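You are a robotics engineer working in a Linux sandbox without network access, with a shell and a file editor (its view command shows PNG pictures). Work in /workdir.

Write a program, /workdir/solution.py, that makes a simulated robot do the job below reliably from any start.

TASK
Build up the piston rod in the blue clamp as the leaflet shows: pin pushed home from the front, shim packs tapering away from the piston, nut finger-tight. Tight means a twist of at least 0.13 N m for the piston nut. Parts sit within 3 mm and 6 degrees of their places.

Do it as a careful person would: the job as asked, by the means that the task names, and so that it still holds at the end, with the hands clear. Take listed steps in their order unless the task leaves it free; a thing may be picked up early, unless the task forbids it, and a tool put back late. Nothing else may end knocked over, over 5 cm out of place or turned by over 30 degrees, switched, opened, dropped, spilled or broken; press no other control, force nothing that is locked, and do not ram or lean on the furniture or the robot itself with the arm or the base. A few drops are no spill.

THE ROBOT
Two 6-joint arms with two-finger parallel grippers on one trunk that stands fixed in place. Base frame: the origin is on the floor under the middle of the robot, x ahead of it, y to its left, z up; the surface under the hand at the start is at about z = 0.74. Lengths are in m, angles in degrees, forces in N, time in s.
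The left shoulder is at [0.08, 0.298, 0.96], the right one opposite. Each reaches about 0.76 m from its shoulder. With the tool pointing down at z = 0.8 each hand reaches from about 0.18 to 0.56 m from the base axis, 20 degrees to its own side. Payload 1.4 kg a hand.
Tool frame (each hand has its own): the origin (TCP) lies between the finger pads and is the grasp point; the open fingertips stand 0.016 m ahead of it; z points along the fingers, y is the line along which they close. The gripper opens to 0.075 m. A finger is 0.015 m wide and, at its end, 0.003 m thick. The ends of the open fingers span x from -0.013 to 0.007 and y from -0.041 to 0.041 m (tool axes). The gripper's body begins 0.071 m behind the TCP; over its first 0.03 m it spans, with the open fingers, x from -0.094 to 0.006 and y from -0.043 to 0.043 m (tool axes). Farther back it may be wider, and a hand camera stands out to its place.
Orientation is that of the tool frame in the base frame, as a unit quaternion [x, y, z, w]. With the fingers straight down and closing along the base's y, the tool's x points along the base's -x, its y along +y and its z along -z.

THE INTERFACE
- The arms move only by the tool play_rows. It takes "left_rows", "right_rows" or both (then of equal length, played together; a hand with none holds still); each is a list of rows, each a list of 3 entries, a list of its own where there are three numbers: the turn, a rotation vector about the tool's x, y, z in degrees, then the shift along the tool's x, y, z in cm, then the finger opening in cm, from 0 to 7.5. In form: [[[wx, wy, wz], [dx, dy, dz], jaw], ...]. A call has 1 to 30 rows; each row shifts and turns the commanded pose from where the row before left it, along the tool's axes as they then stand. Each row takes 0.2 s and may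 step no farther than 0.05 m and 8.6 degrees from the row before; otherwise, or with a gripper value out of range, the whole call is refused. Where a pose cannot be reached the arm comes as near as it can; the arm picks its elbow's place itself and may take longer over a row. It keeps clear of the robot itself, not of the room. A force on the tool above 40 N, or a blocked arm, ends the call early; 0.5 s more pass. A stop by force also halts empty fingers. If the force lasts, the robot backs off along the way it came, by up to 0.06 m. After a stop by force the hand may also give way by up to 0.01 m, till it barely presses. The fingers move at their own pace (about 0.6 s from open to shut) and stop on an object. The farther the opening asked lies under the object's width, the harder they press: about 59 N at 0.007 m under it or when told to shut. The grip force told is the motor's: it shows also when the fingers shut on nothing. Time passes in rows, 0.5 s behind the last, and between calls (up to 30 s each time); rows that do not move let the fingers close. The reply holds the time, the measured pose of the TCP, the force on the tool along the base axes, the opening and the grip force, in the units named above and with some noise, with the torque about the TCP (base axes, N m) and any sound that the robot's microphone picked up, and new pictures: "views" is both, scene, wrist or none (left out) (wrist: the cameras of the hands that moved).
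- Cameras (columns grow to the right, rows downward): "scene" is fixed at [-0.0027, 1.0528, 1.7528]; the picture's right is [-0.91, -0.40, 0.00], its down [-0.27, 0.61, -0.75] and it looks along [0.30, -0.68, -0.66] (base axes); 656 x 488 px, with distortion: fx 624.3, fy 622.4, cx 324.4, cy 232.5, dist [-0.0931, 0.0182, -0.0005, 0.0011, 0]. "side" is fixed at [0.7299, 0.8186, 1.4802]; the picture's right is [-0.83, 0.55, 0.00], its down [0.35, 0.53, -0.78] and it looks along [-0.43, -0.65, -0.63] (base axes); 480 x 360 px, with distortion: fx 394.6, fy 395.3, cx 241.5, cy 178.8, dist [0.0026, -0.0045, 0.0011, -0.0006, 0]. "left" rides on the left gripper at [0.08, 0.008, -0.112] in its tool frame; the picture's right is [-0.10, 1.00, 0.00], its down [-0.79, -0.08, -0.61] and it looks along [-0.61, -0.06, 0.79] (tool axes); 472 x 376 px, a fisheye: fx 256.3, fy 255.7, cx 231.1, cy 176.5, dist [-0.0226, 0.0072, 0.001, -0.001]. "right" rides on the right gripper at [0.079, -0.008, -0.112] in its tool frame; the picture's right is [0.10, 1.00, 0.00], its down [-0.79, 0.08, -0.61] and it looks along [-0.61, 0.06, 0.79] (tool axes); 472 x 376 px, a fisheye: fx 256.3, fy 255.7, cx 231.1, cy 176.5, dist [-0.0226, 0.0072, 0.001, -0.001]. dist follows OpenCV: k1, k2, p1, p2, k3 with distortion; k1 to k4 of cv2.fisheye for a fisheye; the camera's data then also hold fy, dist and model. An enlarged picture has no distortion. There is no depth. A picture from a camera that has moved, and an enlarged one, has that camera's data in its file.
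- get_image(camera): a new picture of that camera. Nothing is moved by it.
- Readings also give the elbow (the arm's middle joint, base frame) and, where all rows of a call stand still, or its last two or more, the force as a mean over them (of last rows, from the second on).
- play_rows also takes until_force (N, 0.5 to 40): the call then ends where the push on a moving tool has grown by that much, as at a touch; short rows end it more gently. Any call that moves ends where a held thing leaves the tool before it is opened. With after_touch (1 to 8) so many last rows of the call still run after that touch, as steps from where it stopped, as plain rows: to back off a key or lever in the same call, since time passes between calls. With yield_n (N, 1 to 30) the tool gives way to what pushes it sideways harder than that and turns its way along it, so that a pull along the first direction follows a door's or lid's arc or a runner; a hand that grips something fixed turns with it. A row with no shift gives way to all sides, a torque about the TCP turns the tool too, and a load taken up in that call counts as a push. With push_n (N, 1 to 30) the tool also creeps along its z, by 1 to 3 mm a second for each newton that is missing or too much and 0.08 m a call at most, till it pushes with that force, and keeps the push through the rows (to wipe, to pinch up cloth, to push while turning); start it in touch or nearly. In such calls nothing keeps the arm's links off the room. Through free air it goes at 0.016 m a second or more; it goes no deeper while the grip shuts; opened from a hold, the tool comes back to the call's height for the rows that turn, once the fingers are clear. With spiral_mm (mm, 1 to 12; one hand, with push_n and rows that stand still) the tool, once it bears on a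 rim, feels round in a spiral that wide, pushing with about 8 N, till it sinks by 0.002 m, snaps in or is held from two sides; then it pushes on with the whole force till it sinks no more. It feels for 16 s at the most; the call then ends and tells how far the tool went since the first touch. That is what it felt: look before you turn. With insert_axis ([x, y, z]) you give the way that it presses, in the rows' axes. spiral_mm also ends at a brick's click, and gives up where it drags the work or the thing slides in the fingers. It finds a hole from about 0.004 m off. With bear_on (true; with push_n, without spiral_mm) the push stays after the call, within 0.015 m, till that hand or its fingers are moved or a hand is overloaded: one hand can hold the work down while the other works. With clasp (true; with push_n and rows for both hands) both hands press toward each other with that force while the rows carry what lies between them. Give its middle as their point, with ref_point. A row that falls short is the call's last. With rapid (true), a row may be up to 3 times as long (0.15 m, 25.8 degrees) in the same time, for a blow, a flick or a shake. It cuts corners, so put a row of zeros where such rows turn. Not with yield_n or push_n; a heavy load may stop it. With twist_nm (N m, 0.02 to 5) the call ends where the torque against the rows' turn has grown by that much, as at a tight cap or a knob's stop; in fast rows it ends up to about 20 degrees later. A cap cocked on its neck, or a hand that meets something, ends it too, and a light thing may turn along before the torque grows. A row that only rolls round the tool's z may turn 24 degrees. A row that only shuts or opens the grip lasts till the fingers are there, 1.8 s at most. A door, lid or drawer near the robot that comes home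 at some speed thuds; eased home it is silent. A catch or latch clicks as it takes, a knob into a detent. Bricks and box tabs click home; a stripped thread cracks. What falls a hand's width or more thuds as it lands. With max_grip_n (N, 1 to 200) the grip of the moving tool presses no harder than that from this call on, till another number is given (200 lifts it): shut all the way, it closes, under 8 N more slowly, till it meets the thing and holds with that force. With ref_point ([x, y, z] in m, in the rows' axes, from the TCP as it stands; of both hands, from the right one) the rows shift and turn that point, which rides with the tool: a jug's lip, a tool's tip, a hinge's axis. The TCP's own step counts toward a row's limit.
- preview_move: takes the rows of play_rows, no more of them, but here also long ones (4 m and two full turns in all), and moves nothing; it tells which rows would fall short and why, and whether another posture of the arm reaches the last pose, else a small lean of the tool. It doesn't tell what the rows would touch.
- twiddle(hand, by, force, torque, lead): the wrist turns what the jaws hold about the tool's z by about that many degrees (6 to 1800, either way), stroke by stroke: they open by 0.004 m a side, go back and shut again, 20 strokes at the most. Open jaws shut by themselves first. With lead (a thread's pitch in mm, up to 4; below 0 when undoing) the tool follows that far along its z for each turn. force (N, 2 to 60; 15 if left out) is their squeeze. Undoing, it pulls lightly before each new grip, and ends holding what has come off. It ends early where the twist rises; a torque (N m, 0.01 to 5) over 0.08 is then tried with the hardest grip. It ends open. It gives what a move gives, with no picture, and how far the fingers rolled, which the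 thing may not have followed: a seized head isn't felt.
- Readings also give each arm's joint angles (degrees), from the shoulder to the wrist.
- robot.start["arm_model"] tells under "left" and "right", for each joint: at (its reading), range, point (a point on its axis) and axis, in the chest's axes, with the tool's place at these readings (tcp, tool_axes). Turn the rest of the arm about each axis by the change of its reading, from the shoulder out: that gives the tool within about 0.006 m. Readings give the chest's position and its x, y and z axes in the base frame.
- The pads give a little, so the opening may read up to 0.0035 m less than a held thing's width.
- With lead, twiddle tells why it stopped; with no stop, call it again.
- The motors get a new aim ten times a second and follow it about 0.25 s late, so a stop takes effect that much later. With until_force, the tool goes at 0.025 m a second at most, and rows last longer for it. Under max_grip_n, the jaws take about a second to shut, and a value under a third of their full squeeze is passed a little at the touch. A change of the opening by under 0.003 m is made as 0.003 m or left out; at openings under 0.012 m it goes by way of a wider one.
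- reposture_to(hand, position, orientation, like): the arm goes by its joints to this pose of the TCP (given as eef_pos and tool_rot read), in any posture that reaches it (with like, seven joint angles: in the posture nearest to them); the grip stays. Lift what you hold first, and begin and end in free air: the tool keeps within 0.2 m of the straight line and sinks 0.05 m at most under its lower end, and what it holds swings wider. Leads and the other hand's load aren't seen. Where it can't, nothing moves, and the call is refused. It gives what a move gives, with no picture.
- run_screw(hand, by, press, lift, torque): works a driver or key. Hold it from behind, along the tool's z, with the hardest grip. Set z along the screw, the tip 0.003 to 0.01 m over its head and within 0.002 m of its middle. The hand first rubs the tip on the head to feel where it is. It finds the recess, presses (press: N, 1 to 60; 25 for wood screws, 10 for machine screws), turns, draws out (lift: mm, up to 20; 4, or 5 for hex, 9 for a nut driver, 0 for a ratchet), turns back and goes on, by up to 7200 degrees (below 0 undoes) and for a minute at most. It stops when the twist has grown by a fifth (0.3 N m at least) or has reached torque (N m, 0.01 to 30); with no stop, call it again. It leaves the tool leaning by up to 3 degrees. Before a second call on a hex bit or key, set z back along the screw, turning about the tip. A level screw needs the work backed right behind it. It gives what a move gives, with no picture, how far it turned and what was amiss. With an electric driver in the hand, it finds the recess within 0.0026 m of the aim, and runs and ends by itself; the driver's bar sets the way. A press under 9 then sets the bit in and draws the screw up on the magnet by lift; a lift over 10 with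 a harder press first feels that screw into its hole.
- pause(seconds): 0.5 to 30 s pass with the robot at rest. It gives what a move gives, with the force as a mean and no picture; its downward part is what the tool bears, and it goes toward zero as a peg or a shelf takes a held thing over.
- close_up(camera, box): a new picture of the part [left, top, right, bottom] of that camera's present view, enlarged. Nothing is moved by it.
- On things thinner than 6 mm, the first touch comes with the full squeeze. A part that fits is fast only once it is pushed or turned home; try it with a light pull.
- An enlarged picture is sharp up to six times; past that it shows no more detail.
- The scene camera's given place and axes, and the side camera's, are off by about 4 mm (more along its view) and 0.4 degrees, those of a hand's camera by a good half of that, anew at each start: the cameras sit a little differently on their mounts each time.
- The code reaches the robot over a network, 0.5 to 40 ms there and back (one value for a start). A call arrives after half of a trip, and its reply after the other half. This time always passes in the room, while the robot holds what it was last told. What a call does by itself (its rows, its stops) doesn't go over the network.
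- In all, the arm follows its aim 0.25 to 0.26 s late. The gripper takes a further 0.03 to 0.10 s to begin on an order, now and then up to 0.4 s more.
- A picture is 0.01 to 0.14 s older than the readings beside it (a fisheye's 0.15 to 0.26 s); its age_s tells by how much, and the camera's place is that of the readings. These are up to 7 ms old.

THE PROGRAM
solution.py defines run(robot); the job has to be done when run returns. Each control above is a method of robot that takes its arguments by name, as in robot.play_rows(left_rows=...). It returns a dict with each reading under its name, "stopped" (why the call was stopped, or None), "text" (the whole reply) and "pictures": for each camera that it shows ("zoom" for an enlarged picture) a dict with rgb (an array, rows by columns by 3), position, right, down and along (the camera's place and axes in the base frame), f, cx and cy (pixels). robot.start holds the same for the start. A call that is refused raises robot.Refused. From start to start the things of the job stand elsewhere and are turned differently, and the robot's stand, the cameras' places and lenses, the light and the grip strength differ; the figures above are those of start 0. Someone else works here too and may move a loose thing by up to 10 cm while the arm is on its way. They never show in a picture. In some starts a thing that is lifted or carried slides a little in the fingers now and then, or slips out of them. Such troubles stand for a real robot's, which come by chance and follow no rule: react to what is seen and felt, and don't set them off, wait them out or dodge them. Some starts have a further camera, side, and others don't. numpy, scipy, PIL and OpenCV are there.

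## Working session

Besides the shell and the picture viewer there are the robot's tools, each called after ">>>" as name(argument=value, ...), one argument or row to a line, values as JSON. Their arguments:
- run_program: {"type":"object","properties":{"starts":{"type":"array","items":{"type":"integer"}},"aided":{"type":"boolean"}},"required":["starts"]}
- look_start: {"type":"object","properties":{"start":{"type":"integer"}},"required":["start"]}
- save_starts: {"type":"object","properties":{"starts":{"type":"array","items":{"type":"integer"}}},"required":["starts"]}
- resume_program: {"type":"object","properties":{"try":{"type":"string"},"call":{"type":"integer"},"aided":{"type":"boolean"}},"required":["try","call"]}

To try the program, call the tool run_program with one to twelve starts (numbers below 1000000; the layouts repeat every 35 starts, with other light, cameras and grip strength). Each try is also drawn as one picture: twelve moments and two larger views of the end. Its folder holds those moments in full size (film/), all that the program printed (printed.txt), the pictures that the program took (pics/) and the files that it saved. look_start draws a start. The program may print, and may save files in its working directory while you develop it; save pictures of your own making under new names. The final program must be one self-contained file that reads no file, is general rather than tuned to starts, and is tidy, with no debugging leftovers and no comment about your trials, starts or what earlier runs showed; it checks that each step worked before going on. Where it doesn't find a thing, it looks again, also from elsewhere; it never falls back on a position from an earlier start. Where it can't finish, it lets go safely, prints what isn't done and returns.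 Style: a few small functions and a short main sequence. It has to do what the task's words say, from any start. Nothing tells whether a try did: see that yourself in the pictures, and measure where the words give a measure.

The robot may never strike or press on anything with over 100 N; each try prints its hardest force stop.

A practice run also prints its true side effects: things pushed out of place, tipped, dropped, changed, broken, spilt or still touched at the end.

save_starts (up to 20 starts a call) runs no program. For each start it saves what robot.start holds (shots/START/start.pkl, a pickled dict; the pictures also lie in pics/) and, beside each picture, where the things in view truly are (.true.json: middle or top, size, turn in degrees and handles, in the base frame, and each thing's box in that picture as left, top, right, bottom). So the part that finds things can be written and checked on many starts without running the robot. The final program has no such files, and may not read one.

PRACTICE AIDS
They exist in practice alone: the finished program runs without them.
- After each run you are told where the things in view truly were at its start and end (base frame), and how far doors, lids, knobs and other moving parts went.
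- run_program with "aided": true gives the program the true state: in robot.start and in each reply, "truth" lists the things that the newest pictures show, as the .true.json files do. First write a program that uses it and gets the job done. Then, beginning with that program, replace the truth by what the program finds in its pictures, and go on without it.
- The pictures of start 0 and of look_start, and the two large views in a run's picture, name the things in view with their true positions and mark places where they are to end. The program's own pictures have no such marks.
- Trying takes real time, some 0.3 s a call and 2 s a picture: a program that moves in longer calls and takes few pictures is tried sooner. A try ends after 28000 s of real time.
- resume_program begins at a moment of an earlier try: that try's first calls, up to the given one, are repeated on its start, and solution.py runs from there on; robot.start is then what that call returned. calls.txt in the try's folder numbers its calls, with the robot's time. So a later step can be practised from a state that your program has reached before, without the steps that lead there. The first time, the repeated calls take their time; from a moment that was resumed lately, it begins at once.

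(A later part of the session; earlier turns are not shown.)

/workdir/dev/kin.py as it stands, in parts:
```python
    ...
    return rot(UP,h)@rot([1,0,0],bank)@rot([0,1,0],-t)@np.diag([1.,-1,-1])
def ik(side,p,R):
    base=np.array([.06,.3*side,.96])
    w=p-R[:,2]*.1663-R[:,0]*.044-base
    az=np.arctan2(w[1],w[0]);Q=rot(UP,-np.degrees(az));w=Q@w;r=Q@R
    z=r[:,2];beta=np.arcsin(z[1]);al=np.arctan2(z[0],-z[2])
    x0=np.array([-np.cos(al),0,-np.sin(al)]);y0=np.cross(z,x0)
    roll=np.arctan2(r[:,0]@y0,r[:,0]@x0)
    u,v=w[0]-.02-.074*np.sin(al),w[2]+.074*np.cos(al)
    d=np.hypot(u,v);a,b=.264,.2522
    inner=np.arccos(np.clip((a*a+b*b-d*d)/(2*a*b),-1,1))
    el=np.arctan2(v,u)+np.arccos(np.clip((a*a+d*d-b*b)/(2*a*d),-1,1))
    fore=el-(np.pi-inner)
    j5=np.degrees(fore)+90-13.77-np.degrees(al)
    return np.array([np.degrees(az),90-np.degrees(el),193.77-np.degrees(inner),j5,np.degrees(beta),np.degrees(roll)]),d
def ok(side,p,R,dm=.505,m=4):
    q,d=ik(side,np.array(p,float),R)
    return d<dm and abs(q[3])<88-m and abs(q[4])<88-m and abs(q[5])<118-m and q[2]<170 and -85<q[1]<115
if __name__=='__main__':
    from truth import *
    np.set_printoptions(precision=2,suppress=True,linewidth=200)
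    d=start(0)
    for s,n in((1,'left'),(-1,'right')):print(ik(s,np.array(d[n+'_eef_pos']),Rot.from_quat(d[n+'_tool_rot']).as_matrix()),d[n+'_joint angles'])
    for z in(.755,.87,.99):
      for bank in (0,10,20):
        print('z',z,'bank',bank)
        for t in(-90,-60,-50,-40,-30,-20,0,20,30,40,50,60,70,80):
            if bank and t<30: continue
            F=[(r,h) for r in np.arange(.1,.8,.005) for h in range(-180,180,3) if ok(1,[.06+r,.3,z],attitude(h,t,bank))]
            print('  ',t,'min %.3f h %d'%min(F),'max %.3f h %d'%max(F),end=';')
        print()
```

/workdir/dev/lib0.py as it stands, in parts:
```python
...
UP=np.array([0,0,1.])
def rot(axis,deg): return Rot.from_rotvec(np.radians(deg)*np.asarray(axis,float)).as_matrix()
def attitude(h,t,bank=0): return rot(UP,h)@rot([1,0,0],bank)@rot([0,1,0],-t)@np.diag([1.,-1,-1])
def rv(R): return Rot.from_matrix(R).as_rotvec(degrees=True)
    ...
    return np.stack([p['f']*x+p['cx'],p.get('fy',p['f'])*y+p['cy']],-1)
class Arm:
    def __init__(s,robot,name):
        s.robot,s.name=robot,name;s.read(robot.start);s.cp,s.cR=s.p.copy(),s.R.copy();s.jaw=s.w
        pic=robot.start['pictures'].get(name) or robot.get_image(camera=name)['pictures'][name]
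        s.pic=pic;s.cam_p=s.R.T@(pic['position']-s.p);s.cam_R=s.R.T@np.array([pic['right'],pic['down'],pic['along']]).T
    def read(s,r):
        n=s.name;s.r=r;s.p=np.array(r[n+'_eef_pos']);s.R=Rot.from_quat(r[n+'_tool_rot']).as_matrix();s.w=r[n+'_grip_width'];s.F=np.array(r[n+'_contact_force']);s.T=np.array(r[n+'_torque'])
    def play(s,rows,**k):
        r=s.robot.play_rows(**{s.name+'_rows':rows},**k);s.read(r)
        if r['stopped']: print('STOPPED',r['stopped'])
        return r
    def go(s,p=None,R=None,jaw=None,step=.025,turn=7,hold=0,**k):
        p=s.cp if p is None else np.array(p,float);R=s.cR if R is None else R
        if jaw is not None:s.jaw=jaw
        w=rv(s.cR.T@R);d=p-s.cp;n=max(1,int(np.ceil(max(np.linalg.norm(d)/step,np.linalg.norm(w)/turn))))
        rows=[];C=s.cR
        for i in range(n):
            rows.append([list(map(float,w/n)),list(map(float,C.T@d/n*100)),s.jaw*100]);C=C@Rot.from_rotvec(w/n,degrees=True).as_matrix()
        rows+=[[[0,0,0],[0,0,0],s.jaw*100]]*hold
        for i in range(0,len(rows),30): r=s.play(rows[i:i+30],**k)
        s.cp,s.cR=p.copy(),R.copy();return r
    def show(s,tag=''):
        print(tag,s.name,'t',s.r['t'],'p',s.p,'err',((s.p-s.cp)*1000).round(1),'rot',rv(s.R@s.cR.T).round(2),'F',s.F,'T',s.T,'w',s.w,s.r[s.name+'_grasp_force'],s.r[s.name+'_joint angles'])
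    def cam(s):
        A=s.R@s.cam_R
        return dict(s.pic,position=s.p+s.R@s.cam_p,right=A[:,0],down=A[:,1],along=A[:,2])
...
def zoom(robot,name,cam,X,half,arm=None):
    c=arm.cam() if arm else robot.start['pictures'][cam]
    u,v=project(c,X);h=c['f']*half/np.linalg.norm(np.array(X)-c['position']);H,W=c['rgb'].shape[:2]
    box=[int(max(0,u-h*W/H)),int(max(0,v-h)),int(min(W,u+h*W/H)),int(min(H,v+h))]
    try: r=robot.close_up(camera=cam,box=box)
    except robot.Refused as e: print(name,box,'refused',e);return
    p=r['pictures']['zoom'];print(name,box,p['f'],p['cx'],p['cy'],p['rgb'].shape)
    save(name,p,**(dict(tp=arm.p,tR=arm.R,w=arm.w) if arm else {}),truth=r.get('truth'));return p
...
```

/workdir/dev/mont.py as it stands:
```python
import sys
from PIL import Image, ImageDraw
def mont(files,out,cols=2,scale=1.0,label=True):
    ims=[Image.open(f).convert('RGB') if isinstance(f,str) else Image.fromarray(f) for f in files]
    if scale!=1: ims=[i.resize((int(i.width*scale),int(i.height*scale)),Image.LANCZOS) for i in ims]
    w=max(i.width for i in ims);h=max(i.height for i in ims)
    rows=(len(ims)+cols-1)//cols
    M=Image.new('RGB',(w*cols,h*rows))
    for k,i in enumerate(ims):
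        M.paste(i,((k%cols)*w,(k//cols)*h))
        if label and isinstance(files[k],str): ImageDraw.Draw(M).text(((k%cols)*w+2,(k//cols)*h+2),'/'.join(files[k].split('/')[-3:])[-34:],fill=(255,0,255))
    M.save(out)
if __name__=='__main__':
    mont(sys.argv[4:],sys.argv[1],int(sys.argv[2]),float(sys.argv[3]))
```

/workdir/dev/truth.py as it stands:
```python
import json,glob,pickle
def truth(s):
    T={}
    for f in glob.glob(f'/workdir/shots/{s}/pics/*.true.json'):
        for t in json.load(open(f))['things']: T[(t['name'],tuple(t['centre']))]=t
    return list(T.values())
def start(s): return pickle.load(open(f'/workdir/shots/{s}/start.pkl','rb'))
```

```bash
cd /workdir
cd dev; python3 - <<'E'
s=open('lib0.py').read()
a=s.index('class Arm:');b=s.index('    def show')
new='''def ik(side,p,R):
    w=p-R[:,2]*.1663-R[:,0]*.044-[.06,.3*side,.96]
    az=np.degrees(np.arctan2(w[1],w[0]));Q=rot(UP,-az);w=Q@w;r=Q@R
    z=r[:,2];al=np.arctan2(z[0],-z[2])
    x0=np.array([-np.cos(al),0,-np.sin(al)])
    roll=np.arctan2(r[:,0]@np.cross(z,x0),r[:,0]@x0)
    u,v=w[0]-.02-.074*np.sin(al),w[2]+.074*np.cos(al)
    d=np.hypot(u,v);a,b=.264,.2522
    inner=np.degrees(np.arccos(np.clip((a*a+b*b-d*d)/(2*a*b),-1,1)))
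    el=np.degrees(np.arctan2(v,u)+np.arccos(np.clip((a*a+d*d-b*b)/(2*a*d),-1,1)))
    return np.array([az,90-el,193.77-inner,el+inner-103.77-np.degrees(al),np.degrees(np.arcsin(z[1])),np.degrees(roll)])
def fk(side,q):
    el,fore=np.radians([90-q[1],103.77-q[1]-q[2]]);al=fore+np.radians(76.23-q[3]);be,ro=np.radians(q[4:])
    u=.02+.264*np.cos(el)+.2522*np.cos(fore)+.074*np.sin(al);v=.264*np.sin(el)+.2522*np.sin(fore)-.074*np.cos(al)
    z=np.array([np.sin(al)*np.cos(be),np.sin(be),-np.cos(al)*np.cos(be)]);x0=np.array([-np.cos(al),0,-np.sin(al)])
    x=x0*np.cos(ro)+np.cross(z,x0)*np.sin(ro);Q=rot(UP,q[0]);R=Q@np.array([x,np.cross(z,x),z]).T
    return Q@[u,0,v]+[.06,.3*side,.96]+R[:,2]*.1663+R[:,0]*.044,R
LO=np.array([-140,-85,30,-85,-85,-115]);HI=np.array([140,115,170,85,85,115])
class Arm:
    def __init__(s,robot,name):
        s.robot,s.name=robot,name;s.side=1 if name=='left' else -1;s.read(robot.start);s.cp,s.cR=s.p.copy(),s.R.copy();s.jaw=s.w
        pic=robot.start['pictures'].get(name) or robot.get_image(camera=name)['pictures'][name]
        s.pic=pic;s.cam_p=s.R.T@(pic['position']-s.p);s.cam_R=s.R.T@np.array([pic['right'],pic['down'],pic['along']]).T
    def read(s,r):
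        n=s.name;s.r=r;s.p=np.array(r[n+'_eef_pos']);s.R=Rot.from_quat(r[n+'_tool_rot']).as_matrix();s.w=r[n+'_grip_width'];s.F=np.array(r[n+'_contact_force']);s.T=np.array(r[n+'_torque'])
    def play(s,rows,**k):
        r=s.robot.play_rows(**{s.name+'_rows':rows},**k);s.read(r)
        if r['stopped']: print('STOPPED',r['stopped'])
        x=[l for l in r['text'].split('\\n') if not l.startswith(('left_','right_','chest','t:','left joints','right joints'))]
        if x: print('TEXT',x)
        return r
    def go(s,p=None,R=None,jaw=None,step=.03,turn=7,hold=0,joint=True,base='measured',**k):
        p0,R0=(s.p,s.R) if base=='measured' else (s.cp,s.cR)
        p=p0 if p is None else np.array(p,float);R=R0 if R is None else R
        if jaw is not None:s.jaw=jaw
        q0,q1=ik(s.side,p0,R0),ik(s.side,p,R)
        if (q1<LO).any() or (q1>HI).any(): print('UNREACHABLE',p,q1);return
        w=rv(R0.T@R);d=p-p0;n=max(1,int(np.ceil(max(np.linalg.norm(d)/step,np.linalg.norm(w)/turn))))
        while True:
            P=[fk(s.side,q0+(q1-q0)*i/n) if joint else (p0+d*i/n,R0@Rot.from_rotvec(w*i/n,degrees=True).as_matrix()) for i in range(n+1)]
            P[0]=(p0,R0);P[-1]=(p,R)
            rows=[[rv(a[1].T@b[1]).tolist(),(a[1].T@(b[0]-a[0])*100).tolist(),s.jaw*100] for a,b in zip(P,P[1:])]
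            if all(np.linalg.norm(r[0])<8.4 and np.linalg.norm(r[1])<4.8 for r in rows):break
            n+=1
        rows+=[[[0,0,0],[0,0,0],s.jaw*100]]*hold
        for i in range(0,len(rows),30):
            r=s.play(rows[i:i+30],**k)
            if r['stopped']:break
        s.cp,s.cR=(s.p.copy(),s.R.copy()) if r['stopped'] else (p.copy(),R.copy());return r
'''
open('lib0.py','w').write(s[:a]+new+s[b:])
E
cat > e2.py <<'E'
def run(robot):
    L,Rr=Arm(robot,'left'),Arm(robot,'right')
    C=np.array([.48,.109,.80])
    L.go([.40,.2,.95],attitude(-100,40));L.show()
    print(robot.preview_move(left_rows=[[[0,0,0],[0,0,0],7.5]])['text'])
    k=0
    for h,t,off in [(-100,45,[0,0,.05]),(-95,45,[0,.02,.18]),(-95,55,[-.03,.0,.12]),(-130,10,[-.03,.0,.06]),(165,-15,[-.03,0,.05]),(165,-35,[-.02,0,.03])]:
        L.go(C+off,attitude(h,t),hold=2);L.show(f'view{k}')
        zoom(robot,f'cl{k}','left',C-[0,0,.03],.065,L);k+=1
    zoom(robot,'clhole','left',C-[0.02,0,.02],.03,L)
    L.go([.40,.2,1.0],attitude(180,-30))
    L.go([.44,.43,.99],attitude(-170,-45),hold=2);L.show()
    zoom(robot,'rod_a','left',[.516,.453,.93],.03,L)
    L.go([.45,.44,.88],attitude(-170,-35),hold=2);L.show()
    zoom(robot,'rod_b','left',[.516,.453,.93],.03,L)
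    zoom(robot,'rod_c','left',[.516,.453,.78],.03,L)
    zoom(robot,'rod_d','left',[.516,.453,.85],.11,L)
    zoom(robot,'pin_a','left',[.497,.355,.772],.045,L)
    L.go([.40,.32,.90],attitude(-170,-10),hold=2);L.show()
    zoom(robot,'pin_b','left',[.497,.355,.772],.045,L)
    L.go([.36,.28,.90],attitude(-100,30))
    for n,P in [('piston',[.388,.3,.747]),('nut',[.345,.37,.745]),('collar',[.311,.351,.745]),('spring',[.327,.471,.755]),('rubber',[.287,.233,.755]),('cover',[.366,.159,.746]),('seal',[.314,.071,.745])]:
        az=np.degrees(np.arctan2(P[1]-.3,P[0]-.06))
        L.go(np.array(P)+[0,0,.08],attitude(az-90,38),hold=1);L.show(n)
        zoom(robot,n,'left',P,.033,L)
    L.go([.4,.15,.98],attitude(-90,45))
    rng=np.random.default_rng(0)
    for i in range(8):
        P=C+[0,0,.18]+rng.uniform(-.01,.01,3);R=attitude(-90,45);e=[]
        for j in range(5):
            L.go(P,R);e.append(((L.p-P)*1000).round(1).tolist())
        print(e,rv(L.R@R.T).round(2))
    P=L.p.copy()
    for ax in range(3):
        e=[]
        for d in [.5]*6+[-.5]*8:
            a=L.p.copy();L.go(L.p+np.eye(3)[ax]*d*.001);e.append(((L.p-a)*1000).round(1).tolist())
        print(ax,e)
E
cat lib0.py e2.py > ../solution.py; python3 -c "
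from lib0 import *
p,R=np.array([.4,.2,.9]),attitude(-100,40);q=ik(1,p,R);print(q,fk(1,q)[0],rv(fk(1,q)[1]@R.T))"
```

```text
[  6.0255  31.5355  99.0596  62.4472 -38.1563 -69.4466] [0.4 0.2 0.9] [-0.  0.  0.]
```

>>> run_program(
  starts=[0],
  aided=true,
)

```text
start 0: the program ran to its end; ended at 104 s after 123 calls; force stops 0; side effects: none; picture: runs/006_start0/film.png
truly, at the start (base frame, m): eyed piston rod middle [0.516, 0.453, 0.852], turned -101.0 degrees; clamp pin middle [0.497, 0.355, 0.772], turned -101.0 degrees; bump washer middle [0.486, -0.106, 0.763], turned -54.0 degrees; bump rubber middle [0.287, 0.233, 0.755], turned -47.0 degrees; end cover middle [0.366, 0.159, 0.746], turned 50.0 degrees; seal head middle [0.673, 0.283, 0.751], turned 22.0 degrees; rod seal middle [0.314, 0.071, 0.744], turned -46.0 degrees; seal keeper middle [0.411, -0.249, 0.763], turned -54.0 degrees; top-out spring middle [0.327, 0.471, 0.755], turned 113.0 degrees; spring collar middle [0.311, 0.351, 0.744], turned -98.0 degrees; stop plate middle [0.512, -0.265, 0.764], turned -54.0 degrees; small shim pack middle [0.528, -0.164, 0.763], turned -54.0 degrees; large shim pack middle [0.454, -0.307, 0.763], turned -54.0 degrees; banded piston middle [0.388, 0.3, 0.747], turned 71.0 degrees; large shim pack middle [0.47, -0.206, 0.763], turned -54.0 degrees; medium shim pack middle [0.369, -0.19, 0.763], turned -54.0 degrees
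truly, at the end (base frame, m): eyed piston rod middle [0.516, 0.453, 0.852], turned -101.0 degrees; clamp pin middle [0.497, 0.355, 0.772], turned -101.0 degrees; bump washer middle [0.486, -0.106, 0.763], turned -54.0 degrees; bump rubber middle [0.287, 0.233, 0.755], turned -47.0 degrees; end cover middle [0.366, 0.159, 0.746], turned 50.0 degrees; seal head middle [0.673, 0.283, 0.751], turned 22.0 degrees; rod seal middle [0.314, 0.071, 0.744], turned -46.0 degrees; seal keeper middle [0.411, -0.249, 0.763], turned -54.0 degrees; top-out spring middle [0.327, 0.471, 0.755], turned 113.0 degrees; spring collar middle [0.311, 0.351, 0.744], turned -98.0 degrees; stop plate middle [0.512, -0.265, 0.764], turned -54.0 degrees; small shim pack middle [0.528, -0.164, 0.763], turned -54.0 degrees; large shim pack middle [0.454, -0.307, 0.763], turned -54.0 degrees; banded piston middle [0.388, 0.3, 0.747], turned 71.0 degrees; large shim pack middle [0.47, -0.206, 0.763], turned -54.0 degrees; medium shim pack middle [0.369, -0.19, 0.763], turned -54.0 degrees
0.075 0.0 [-55.7, 35.1, 0.0, 109.6, 51.6, 55.8, 61.3]
spring [186, 132, 284, 211] 1204.7 216.6 260.3 (472, 472, 3)
rubber left t 37.7 p [0.2881 0.2336 0.8358] err [1.1 0.6 0.8] rot [-0.67  0.27  0.47] F [ 0.  -0.2 -0.3] T [-0.02  0.05 -0.01] w 0.075 0.1 [-14.0, 26.2, 0.0, 126.5, 49.3, 57.2, 53.5]
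rubber [189, 131, 286, 208] 1217.6 203.8 270.6 (472, 472, 3)
cover left t 39.4 p [0.3669 0.1623 0.8262] err [0.9 3.3 0.2] rot [ 0.18 -0.84 -0.4 ] F [-0.6 -0.1  0. ] T [ 0.   -0.03 -0.01] w 0.075 0.1 [2.2, 39.9, 0.0, 103.2, 53.0, 55.7, 61.9]
cover [188, 126, 285, 204] 1212.7 208.6 292.7 (472, 472, 3)
seal left t 41.1 p [0.3125 0.0694 0.8264] err [-1.5 -1.6  1.4] rot [-0.15  0.31  0.24] F [-1.4  0.   0.2] T [ 0.01 -0.01 -0.01] w 0.075 0.0 [20.4, 40.8, 0.0, 102.0, 53.5, 54.9, 63.5]
seal [188, 134, 285, 211] 1217.6 208.8 255.6 (472, 472, 3)
[[-1.8, 2.3, 5.8], [0.9, 0.2, -1.1], [1.1, 0.7, -0.9], [0.2, -0.5, -2.0], [0.6, 0.1, -0.8]] [0.1  0.09 0.22]
[[0.3, -1.3, 0.1], [0.7, -0.3, -0.1], [-0.5, 0.2, 1.1], [-0.8, 0.1, 1.1], [0.3, -0.1, 0.6]] [-0.18 -0.11 -0.04]
[[-1.5, -0.5, 1.8], [1.1, 1.0, 0.2], [0.8, -0.2, 0.0], [0.3, 0.5, -2.9], [-0.6, -0.6, -3.1]] [0.03 0.32 0.13]
[[-0.4, -0.0, 5.3], [-0.6, -0.2, -0.3], [0.1, 1.0, -2.0], [0.4, -0.0, -0.6], [0.4, -0.0, -0.6]] [-0.    0.07 -0.03]
[[-1.2, 1.1, -0.6], [-0.8, -0.6, 0.5], [-0.2, -0.4, 1.6], [-0.2, -0.3, 1.9], [0.8, -0.6, 0.2]] [ 0.1  -0.18 -0.01]
[[0.4, -1.1, -3.6], [0.1, 0.3, -1.6], [0.1, 0.8, -1.2], [0.1, 0.4, 1.4], [0.8, -0.4, 1.3]] [-0.15 -0.07  0.03]
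[[-0.6, 0.0, 4.8], [-1.3, -0.2, -1.2], [1.3, 1.4, -0.6], [0.6, -0.8, -0.6], [0.3, -0.4, 0.1]] [-0.05  0.12 -0.14]
[[-1.4, -1.4, -5.5], [-0.3, -0.5, 2.0], [0.1, 0.5, 2.1], [0.3, 0.1, 2.2], [-0.2, 0.1, -1.0]] [-0.15  0.22 -0.09]
0 [[0.0, 0.2, -0.2], [-0.1, -0.3, -0.2], [0.9, 0.2, 0.2], [0.0, -0.8, 0.6], [1.9, 0.4, -0.2], [0.0, 0.0, 0.1], [0.0, 0.0, 0.0], [0.0, 0.0, 0.0], [-0.2, 0.3, 0.1], [-1.3, 0.0, -1.2], [0.0, 0.1, -0.3], [0.0, 0.0, 0.0], [0.0, 0.0, 0.0], [-0.1, 0.3, 0.1]]
1 [[-0.1, 0.0, -0.9], [-0.4, -0.1, 0.0], [0.4, 1.4, 0.1], [0.0, 0.0, 0.0], [-0.5, 0.6, -0.9], [0.0, 0.4, 0.2], [-0.5, 0.1, 0.0], [0.0, 0.0, 0.0], [0.3, -0.9, 0.0], [0.0, 0.0, 0.0], [-0.9, -1.0, 0.4], [0.4, 0.0, 0.2], [0.2, 0.1, -0.6], [0.1, 0.0, 0.2]]
2 [[0.0, 0.0, 0.1], [0.2, -0.3, 1.4], [0.0, 0.0, 0.0], [0.0, 0.0, 0.1], [0.8, 0.3, 1.9], [0.0, -0.1, 0.0], [0.1, 0.2, 0.1], [-0.2, 0.1, -0.5], [-0.5, -0.8, -1.3], [0.0, -0.4, -0.1], [0.1, 0.2, -0.2], [0.0, -0.1, 0.1], [-0.1, -0.3, -1.1], [0.0, 0.0, 0.0]]
```

```bash
cd /workdir/runs/006_start0; grep -v ' (472' printed.txt | cut -c1-330 | sed 's/ F .* w / /' ; python3 ../../dev/mont.py ../../tmp/a.jpg 3 0.8 cl0.png cl4.png cl5.png rod_a.png rod_b.png rod_c.png rod_d.png pin_a.png clhole.png
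```

```text
 left t 3.1 p [0.4002 0.1998 0.9509] err [ 0.2 -0.2  0.9] rot [ 0.3  -0.28 -0.18] 0.075 0.0 [-5.9, 27.3, 0.0, 93.0, 72.5, 52.1, 69.4]
every row is in reach
view0 left t 5.3 p [0.4771 0.1098 0.8501] err [-2.9  0.8  0.1] rot [0.03 0.11 0.3 ] 0.075 0.1 [5.6, 51.2, 0.0, 79.6, 53.4, 45.2, 84.1]
view1 left t 7.4 p [0.4834 0.1294 0.9763] err [ 3.4  0.4 -3.7] rot [-0.38  0.42 -0.17] 0.075 0.0 [2.9, 40.4, 0.0, 69.2, 73.3, 44.6, 86.6]
view2 left t 9.1 p [0.4493 0.1097 0.9189] err [-0.7  0.7 -1.1] rot [ 0.23 -0.2   0.07] 0.075 0.0 [4.2, 37.5, 0.0, 93.7, 49.5, 35.3, 88.9]
view3 left t 12.0 p [0.4504 0.1076 0.865 ] err [ 0.4 -1.4  5. ] rot [-0.58 -0.13  0.19] 0.075 0.0 [17.2, 47.0, 0.0, 67.0, 69.5, 80.3, 67.1]
view4 left t 15.1 p [0.4498 0.1097 0.8463] err [-0.2  0.7 -3.7] rot [0.31 0.6  0.08] 0.075 0.1 [26.0, 36.9, 0.0, 85.6, 43.4, 92.9, 10.9]
view5 left t 16.8 p [0.4614 0.109  0.83  ] err [ 1.4  0.  -0. ] rot [ 0.03 -0.12 -0.05] 0.075 0.0 [27.1, 26.3, 0.0, 112.3, 6.9, 96.9, 9.9]
 left t 21.6 p [0.4419 0.4328 0.9933] err [1.9 2.8 3.3] rot [-0.14 -0.11  0.25] 0.075 0.1 [-21.6, -0.7, 0.0, 111.1, 25.1, 81.9, -8.0]
 left t 23.5 p [0.4504 0.4378 0.8812] err [ 0.4 -2.2  1.2] rot [ 0.24 -0.39  0.05] 0.075 0.0 [-21.0, 14.6, 0.0, 115.7, 14.8, 83.8, -9.0]
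 left t 26.1 p [0.3997 0.3201 0.9008] err [-0.3  0.1  0.8] rot [-0.3   0.06 -0.  ] 0.075 0.0 [-3.8, 17.4, 0.0, 101.7, 51.0, 90.8, 6.2]
piston left t 30.5 p [0.3862 0.298  0.8257] err [-1.8 -2.  -1.3] rot [-0.05  0.82  0.15] 0.075 0.1 [-22.4, 38.8, 0.0, 105.9, 52.5, 55.6, 62.6]
nut left t 32.0 p [0.3448 0.3702 0.8255] err [-0.2  0.2  0.5] rot [-0.29  0.03  0.36] 0.075 0.1 [-39.0, 34.3, 0.0, 114.6, 49.5, 55.8, 59.5]
collar left t 33.3 p [0.3107 0.3515 0.8264] err [-0.3  0.5  1.4] rot [-0.34  0.    0.09] 0.075 0.2 [-39.9, 29.7, 0.0, 123.0, 47.8, 56.9, 55.7]
spring left t 35.2 p [0.3265 0.4678 0.8341] err [-0.5 -3.2 -0.9] rot [ 0.82 -0.31 -0.4 ] 0.075 0.0 [-55.7, 35.1, 0.0, 109.6, 51.6, 55.8, 61.3]
rubber left t 37.7 p [0.2881 0.2336 0.8358] err [1.1 0.6 0.8] rot [-0.67  0.27  0.47] 0.075 0.1 [-14.0, 26.2, 0.0, 126.5, 49.3, 57.2, 53.5]
cover left t 39.4 p [0.3669 0.1623 0.8262] err [0.9 3.3 0.2] rot [ 0.18 -0.84 -0.4 ] 0.075 0.1 [2.2, 39.9, 0.0, 103.2, 53.0, 55.7, 61.9]
seal left t 41.1 p [0.3125 0.0694 0.8264] err [-1.5 -1.6  1.4] rot [-0.15  0.31  0.24] 0.075 0.0 [20.4, 40.8, 0.0, 102.0, 53.5, 54.9, 63.5]
[[-1.8, 2.3, 5.8], [0.9, 0.2, -1.1], [1.1, 0.7, -0.9], [0.2, -0.5, -2.0], [0.6, 0.1, -0.8]] [0.1  0.09 0.22]
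[[0.3, -1.3, 0.1], [0.7, -0.3, -0.1], [-0.5, 0.2, 1.1], [-0.8, 0.1, 1.1], [0.3, -0.1, 0.6]] [-0.18 -0.11 -0.04]
[[-1.5, -0.5, 1.8], [1.1, 1.0, 0.2], [0.8, -0.2, 0.0], [0.3, 0.5, -2.9], [-0.6, -0.6, -3.1]] [0.03 0.32 0.13]
[[-0.4, -0.0, 5.3], [-0.6, -0.2, -0.3], [0.1, 1.0, -2.0], [0.4, -0.0, -0.6], [0.4, -0.0, -0.6]] [-0.    0.07 -0.03]
[[-1.2, 1.1, -0.6], [-0.8, -0.6, 0.5], [-0.2, -0.4, 1.6], [-0.2, -0.3, 1.9], [0.8, -0.6, 0.2]] [ 0.1  -0.18 -0.01]
[[0.4, -1.1, -3.6], [0.1, 0.3, -1.6], [0.1, 0.8, -1.2], [0.1, 0.4, 1.4], [0.8, -0.4, 1.3]] [-0.15 -0.07  0.03]
[[-0.6, 0.0, 4.8], [-1.3, -0.2, -1.2], [1.3, 1.4, -0.6], [0.6, -0.8, -0.6], [0.3, -0.4, 0.1]] [-0.05  0.12 -0.14]
[[-1.4, -1.4, -5.5], [-0.3, -0.5, 2.0], [0.1, 0.5, 2.1], [0.3, 0.1, 2.2], [-0.2, 0.1, -1.0]] [-0.15  0.22 -0.09]
0 [[0.0, 0.2, -0.2], [-0.1, -0.3, -0.2], [0.9, 0.2, 0.2], [0.0, -0.8, 0.6], [1.9, 0.4, -0.2], [0.0, 0.0, 0.1], [0.0, 0.0, 0.0], [0.0, 0.0, 0.0], [-0.2, 0.3, 0.1], [-1.3, 0.0, -1.2], [0.0, 0.1, -0.3], [0.0, 0.0, 0.0], [0.0, 0.0, 0.0], [-0.1, 0.3, 0.1]]
1 [[-0.1, 0.0, -0.9], [-0.4, -0.1, 0.0], [0.4, 1.4, 0.1], [0.0, 0.0, 0.0], [-0.5, 0.6, -0.9], [0.0, 0.4, 0.2], [-0.5, 0.1, 0.0], [0.0, 0.0, 0.0], [0.3, -0.9, 0.0], [0.0, 0.0, 0.0], [-0.9, -1.0, 0.4], [0.4, 0.0, 0.2], [0.2, 0.1, -0.6], [0.1, 0.0, 0.2]]
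2 [[0.0, 0.0, 0.1], [0.2, -0.3, 1.4], [0.0, 0.0, 0.0], [0.0, 0.0, 0.1], [0.8, 0.3, 1.9], [0.0, -0.1, 0.0], [0.1, 0.2, 0.1], [-0.2, 0.1, -0.5], [-0.5, -0.8, -1.3], [0.0, -0.4, -0.1], [0.1, 0.2, -0.2], [0.0, -0.1, 0.1], [-0.1, -0.3, -1.1], [0.0, 0.0, 0.0]]
```

View /workdir/tmp/a.jpg

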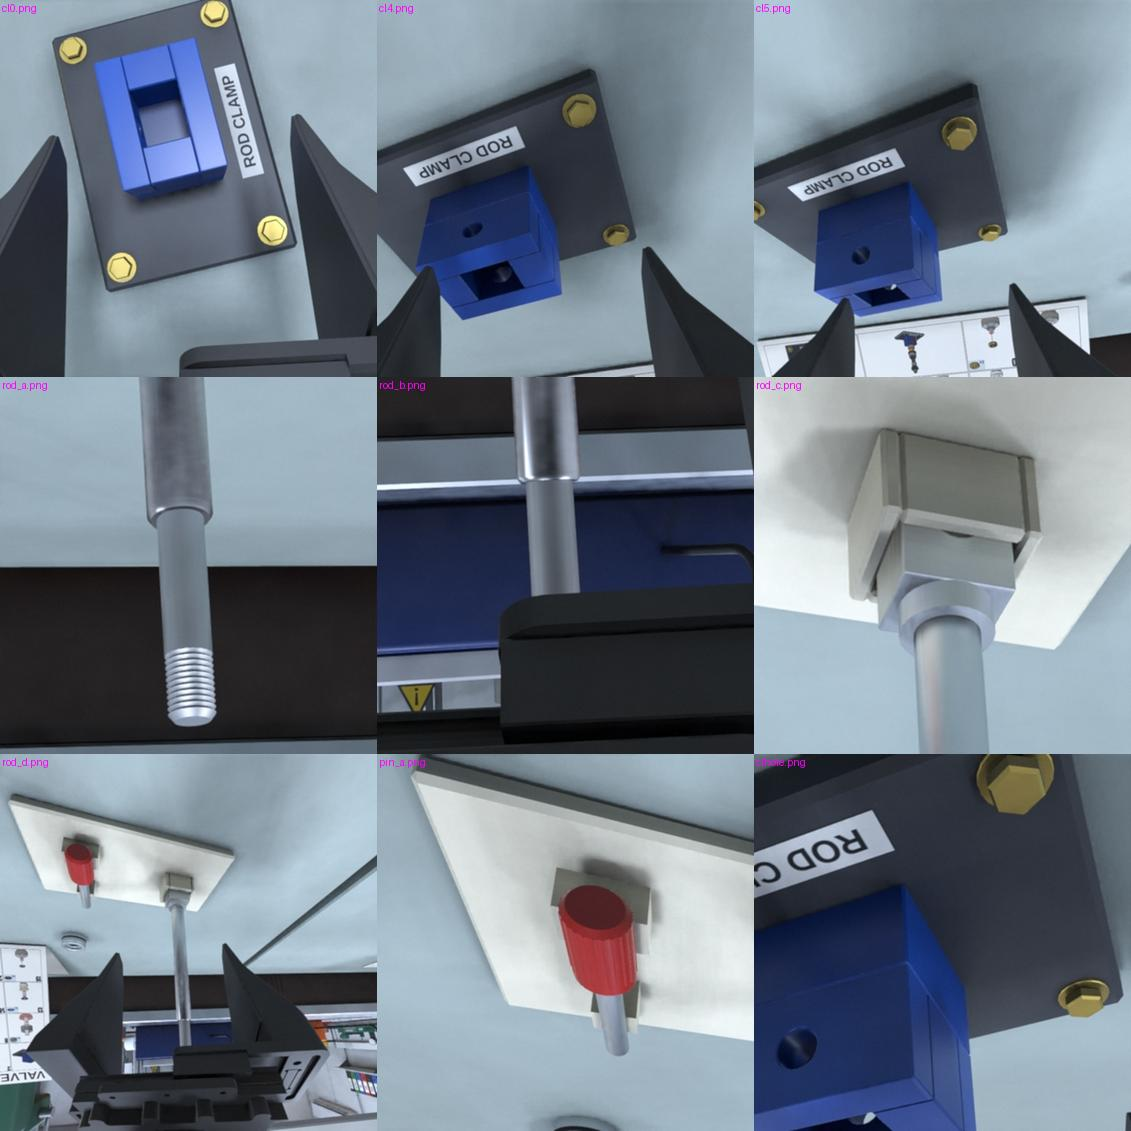

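```bash
cd /workdir/runs/006_start0; python3 ../../dev/mont.py ../../tmp/a.jpg 4 0.6 piston.png nut.png collar.png spring.png rubber.png cover.png seal.png pin_b.png ../005_start0/b[1-6].png ../005_start0/board.png cl1.png; cd ../005_start0;  python3 -c "
from PIL import Image
import sys; sys.path.insert(0,'../../dev')
from mont import mont
import numpy as np
mont([np.array(Image.open(f'leaf{i}.png').rotate(180)) for i in range(6)],'../../tmp/b.jpg',3,.8)
"
```

```text
(no output)
```

View /workdir/tmp/a.jpg

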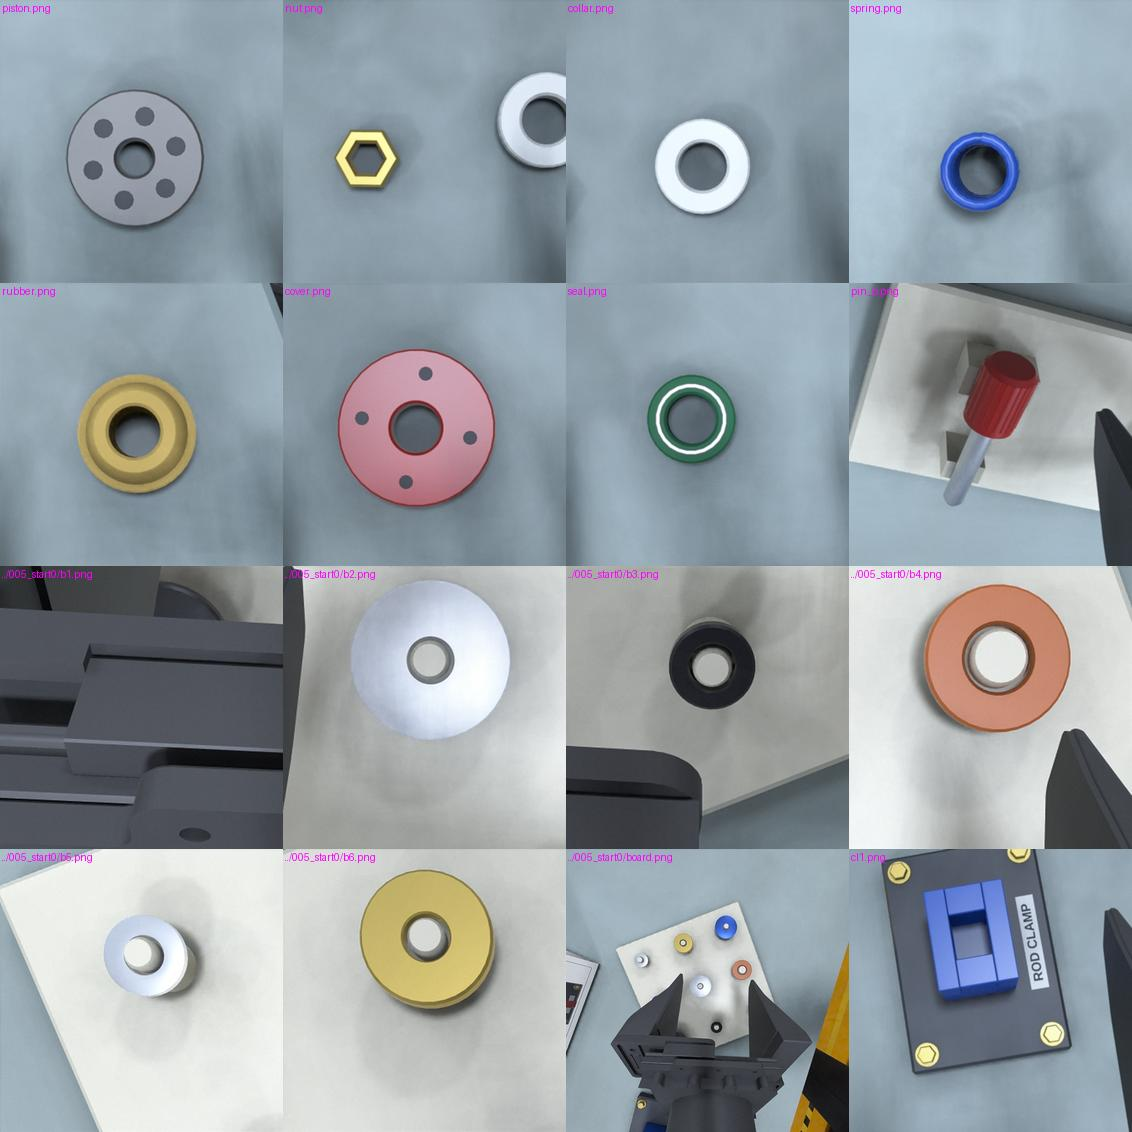

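View /workdir/tmp/b.jpg

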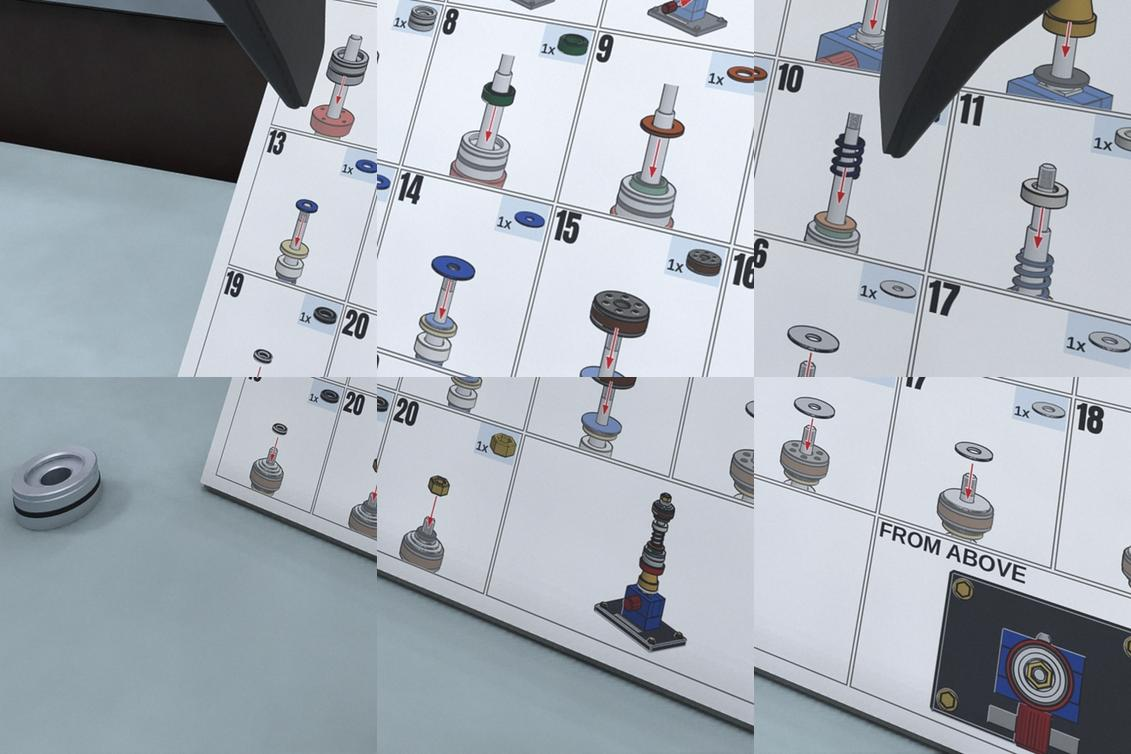

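```bash
cd /workdir
cd dev; cat > fitc.py <<'E'
from lib0 import *
from scipy.optimize import least_squares
import truth
def load(n): return pickle.load(open('/workdir/runs/'+n+'.pkl','rb'))
def rays(p,uv):
    uv=np.asarray(uv,float);return np.stack([(uv[...,0]-p['cx'])/p['f'],(uv[...,1]-p['cy'])/p['f'],np.ones(uv.shape[:-1])],-1)@np.array([p['right'],p['down'],p['along']])
def onz(p,uv,z):
    d=rays(p,uv);return p['position']+d*((z-p['position'][2])/d[...,2])[...,None]
def bolts(p):
    a=p['rgb'].astype(float);m=((a[...,0]>1.3*a[...,2])&(a[...,1]>1.2*a[...,2])&(a[...,0]>30)).astype(np.uint8)
    m=cv2.morphologyEx(m,cv2.MORPH_CLOSE,np.ones((5,5)))
    n,l,st,c=cv2.connectedComponentsWithStats(m);return c[1:][st[1:,4]>80],st[1:,4][st[1:,4]>80]
if __name__=='__main__':
    side=dict(position=np.array([0.7299,0.8186,1.4802]),right=np.array([-0.8333,0.5528,0]),down=np.array([0.3483,0.5251,-0.7765]),along=np.array([-0.4293,-0.6471,-0.6301]),f=2181.8,cx=635.,cy=20.9,rgb=np.array(Image.open('/workdir/runs/003_start0/clamp.png')))
    for p in [side]+[load(f'006_start0/cl{i}') for i in range(6)]+[load('004_start0/b45_z'),load('004_start0/shut_z')]:
        c,a=bolts(p);X=onz(p,c,.751);print(X[:,:2].round(4).tolist(),a,X.mean(0))
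        print('    ',sorted(np.round([np.linalg.norm(X[i]-X[j]) for i in range(len(X)) for j in range(i)],4).tolist()))
    pts=np.array([[200,160],[310,118],[377,203],[263,248]])/1.3
    for z in (.795,.8):
        X=onz(side,pts,z);print(z,X,np.linalg.norm(X-np.roll(X,1,0),axis=1),X.mean(0))
    X=onz(side,np.array([[247,172],[295,153],[328,190],[279,210]])/1.3,.798);print(X,np.linalg.norm(X-np.roll(X,1,0),axis=1))
    X=onz(side,np.array([[106,230],[342,133],[512,345],[258,457]])/1.3,.748);print(X,np.linalg.norm(X-np.roll(X,1,0),axis=1),X.mean(0))
E
python3 fitc.py
```

```text
[[0.4307, 0.0262], [0.5133, 0.027], [0.4358, 0.1446], [0.5137, 0.1445]] [127 582 655 705] [0.4734 0.0856 0.751 ]
     [0.0779, 0.0827, 0.1175, 0.1185, 0.1409, 0.1446]
[[0.4444, 0.0178], [0.5238, 0.0175], [0.4448, 0.1379], [0.5236, 0.1376]] [ 984  951 1143 1105] [0.4841 0.0777 0.751 ]
     [0.0788, 0.0794, 0.12, 0.1201, 0.1436, 0.144]
[[0.4471, 0.0212], [0.5257, 0.0188], [0.4477, 0.1403], [0.5253, 0.1383]] [ 776 1183  364 1237] [0.4865 0.0797 0.751 ]
     [0.0776, 0.0787, 0.1191, 0.1196, 0.1408, 0.1444]
[[0.4464, 0.018], [0.5254, 0.0165], [0.4451, 0.1383], [0.5252, 0.1364]] [ 798  916  391 1240] [0.4855 0.0773 0.751 ]
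     [0.0791, 0.0801, 0.1199, 0.1203, 0.1423, 0.1459]
[[0.5214, 0.0175], [0.4443, 0.1352], [0.5237, 0.1344]] [ 566 1108  804] [0.4965 0.0957 0.751 ]
     [0.0793, 0.117, 0.1407]
[[0.4446, 0.1307], [0.525, 0.1299]] [1437  653] [0.4848 0.1303 0.751 ]
     [0.0804]
[[0.4474, 0.1301], [0.4518, 0.0078], [0.5306, 0.1292]] [1464  228  430] [0.4766 0.089  0.751 ]
     [0.0832, 0.1224, 0.1447]
[[0.4444, 0.0172], [0.5237, 0.0166], [0.4454, 0.1371], [0.5236, 0.1366]] [336 333 361 377] [0.4843 0.0769 0.751 ]
     [0.0782, 0.0793, 0.1199, 0.1199, 0.1433, 0.1437]
[[0.4453, 0.0185], [0.5247, 0.0181], [0.4458, 0.1401]] [952 944 331] [0.4719 0.0589 0.751 ]
     [0.0794, 0.1216, 0.1453]
0.795 [[0.4942 0.0533 0.795 ]
 [0.4509 0.0541 0.795 ]
 [0.4511 0.1094 0.795 ]
 [0.4948 0.1083 0.795 ]] [0.0551 0.0434 0.0553 0.0437] [0.4728 0.0813 0.795 ]
0.8 [[0.496  0.0588 0.8   ]
 [0.4529 0.0597 0.8   ]
 [0.4532 0.1146 0.8   ]
 [0.4965 0.1135 0.8   ]] [0.0547 0.043  0.0549 0.0434] [0.4746 0.0867 0.8   ]
[[0.4839 0.0719 0.798 ]
 [0.4651 0.0721 0.798 ]
 [0.4638 0.0967 0.798 ]
 [0.4829 0.0967 0.798 ]] [0.0248 0.0188 0.0247 0.019 ]
[[0.5238 0.0179 0.748 ]
 [0.4252 0.0168 0.748 ]
 [0.4255 0.1556 0.748 ]
 [0.5245 0.1546 0.748 ]] [0.1367 0.0986 0.1388 0.099 ] [0.4747 0.0862 0.748 ]
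```

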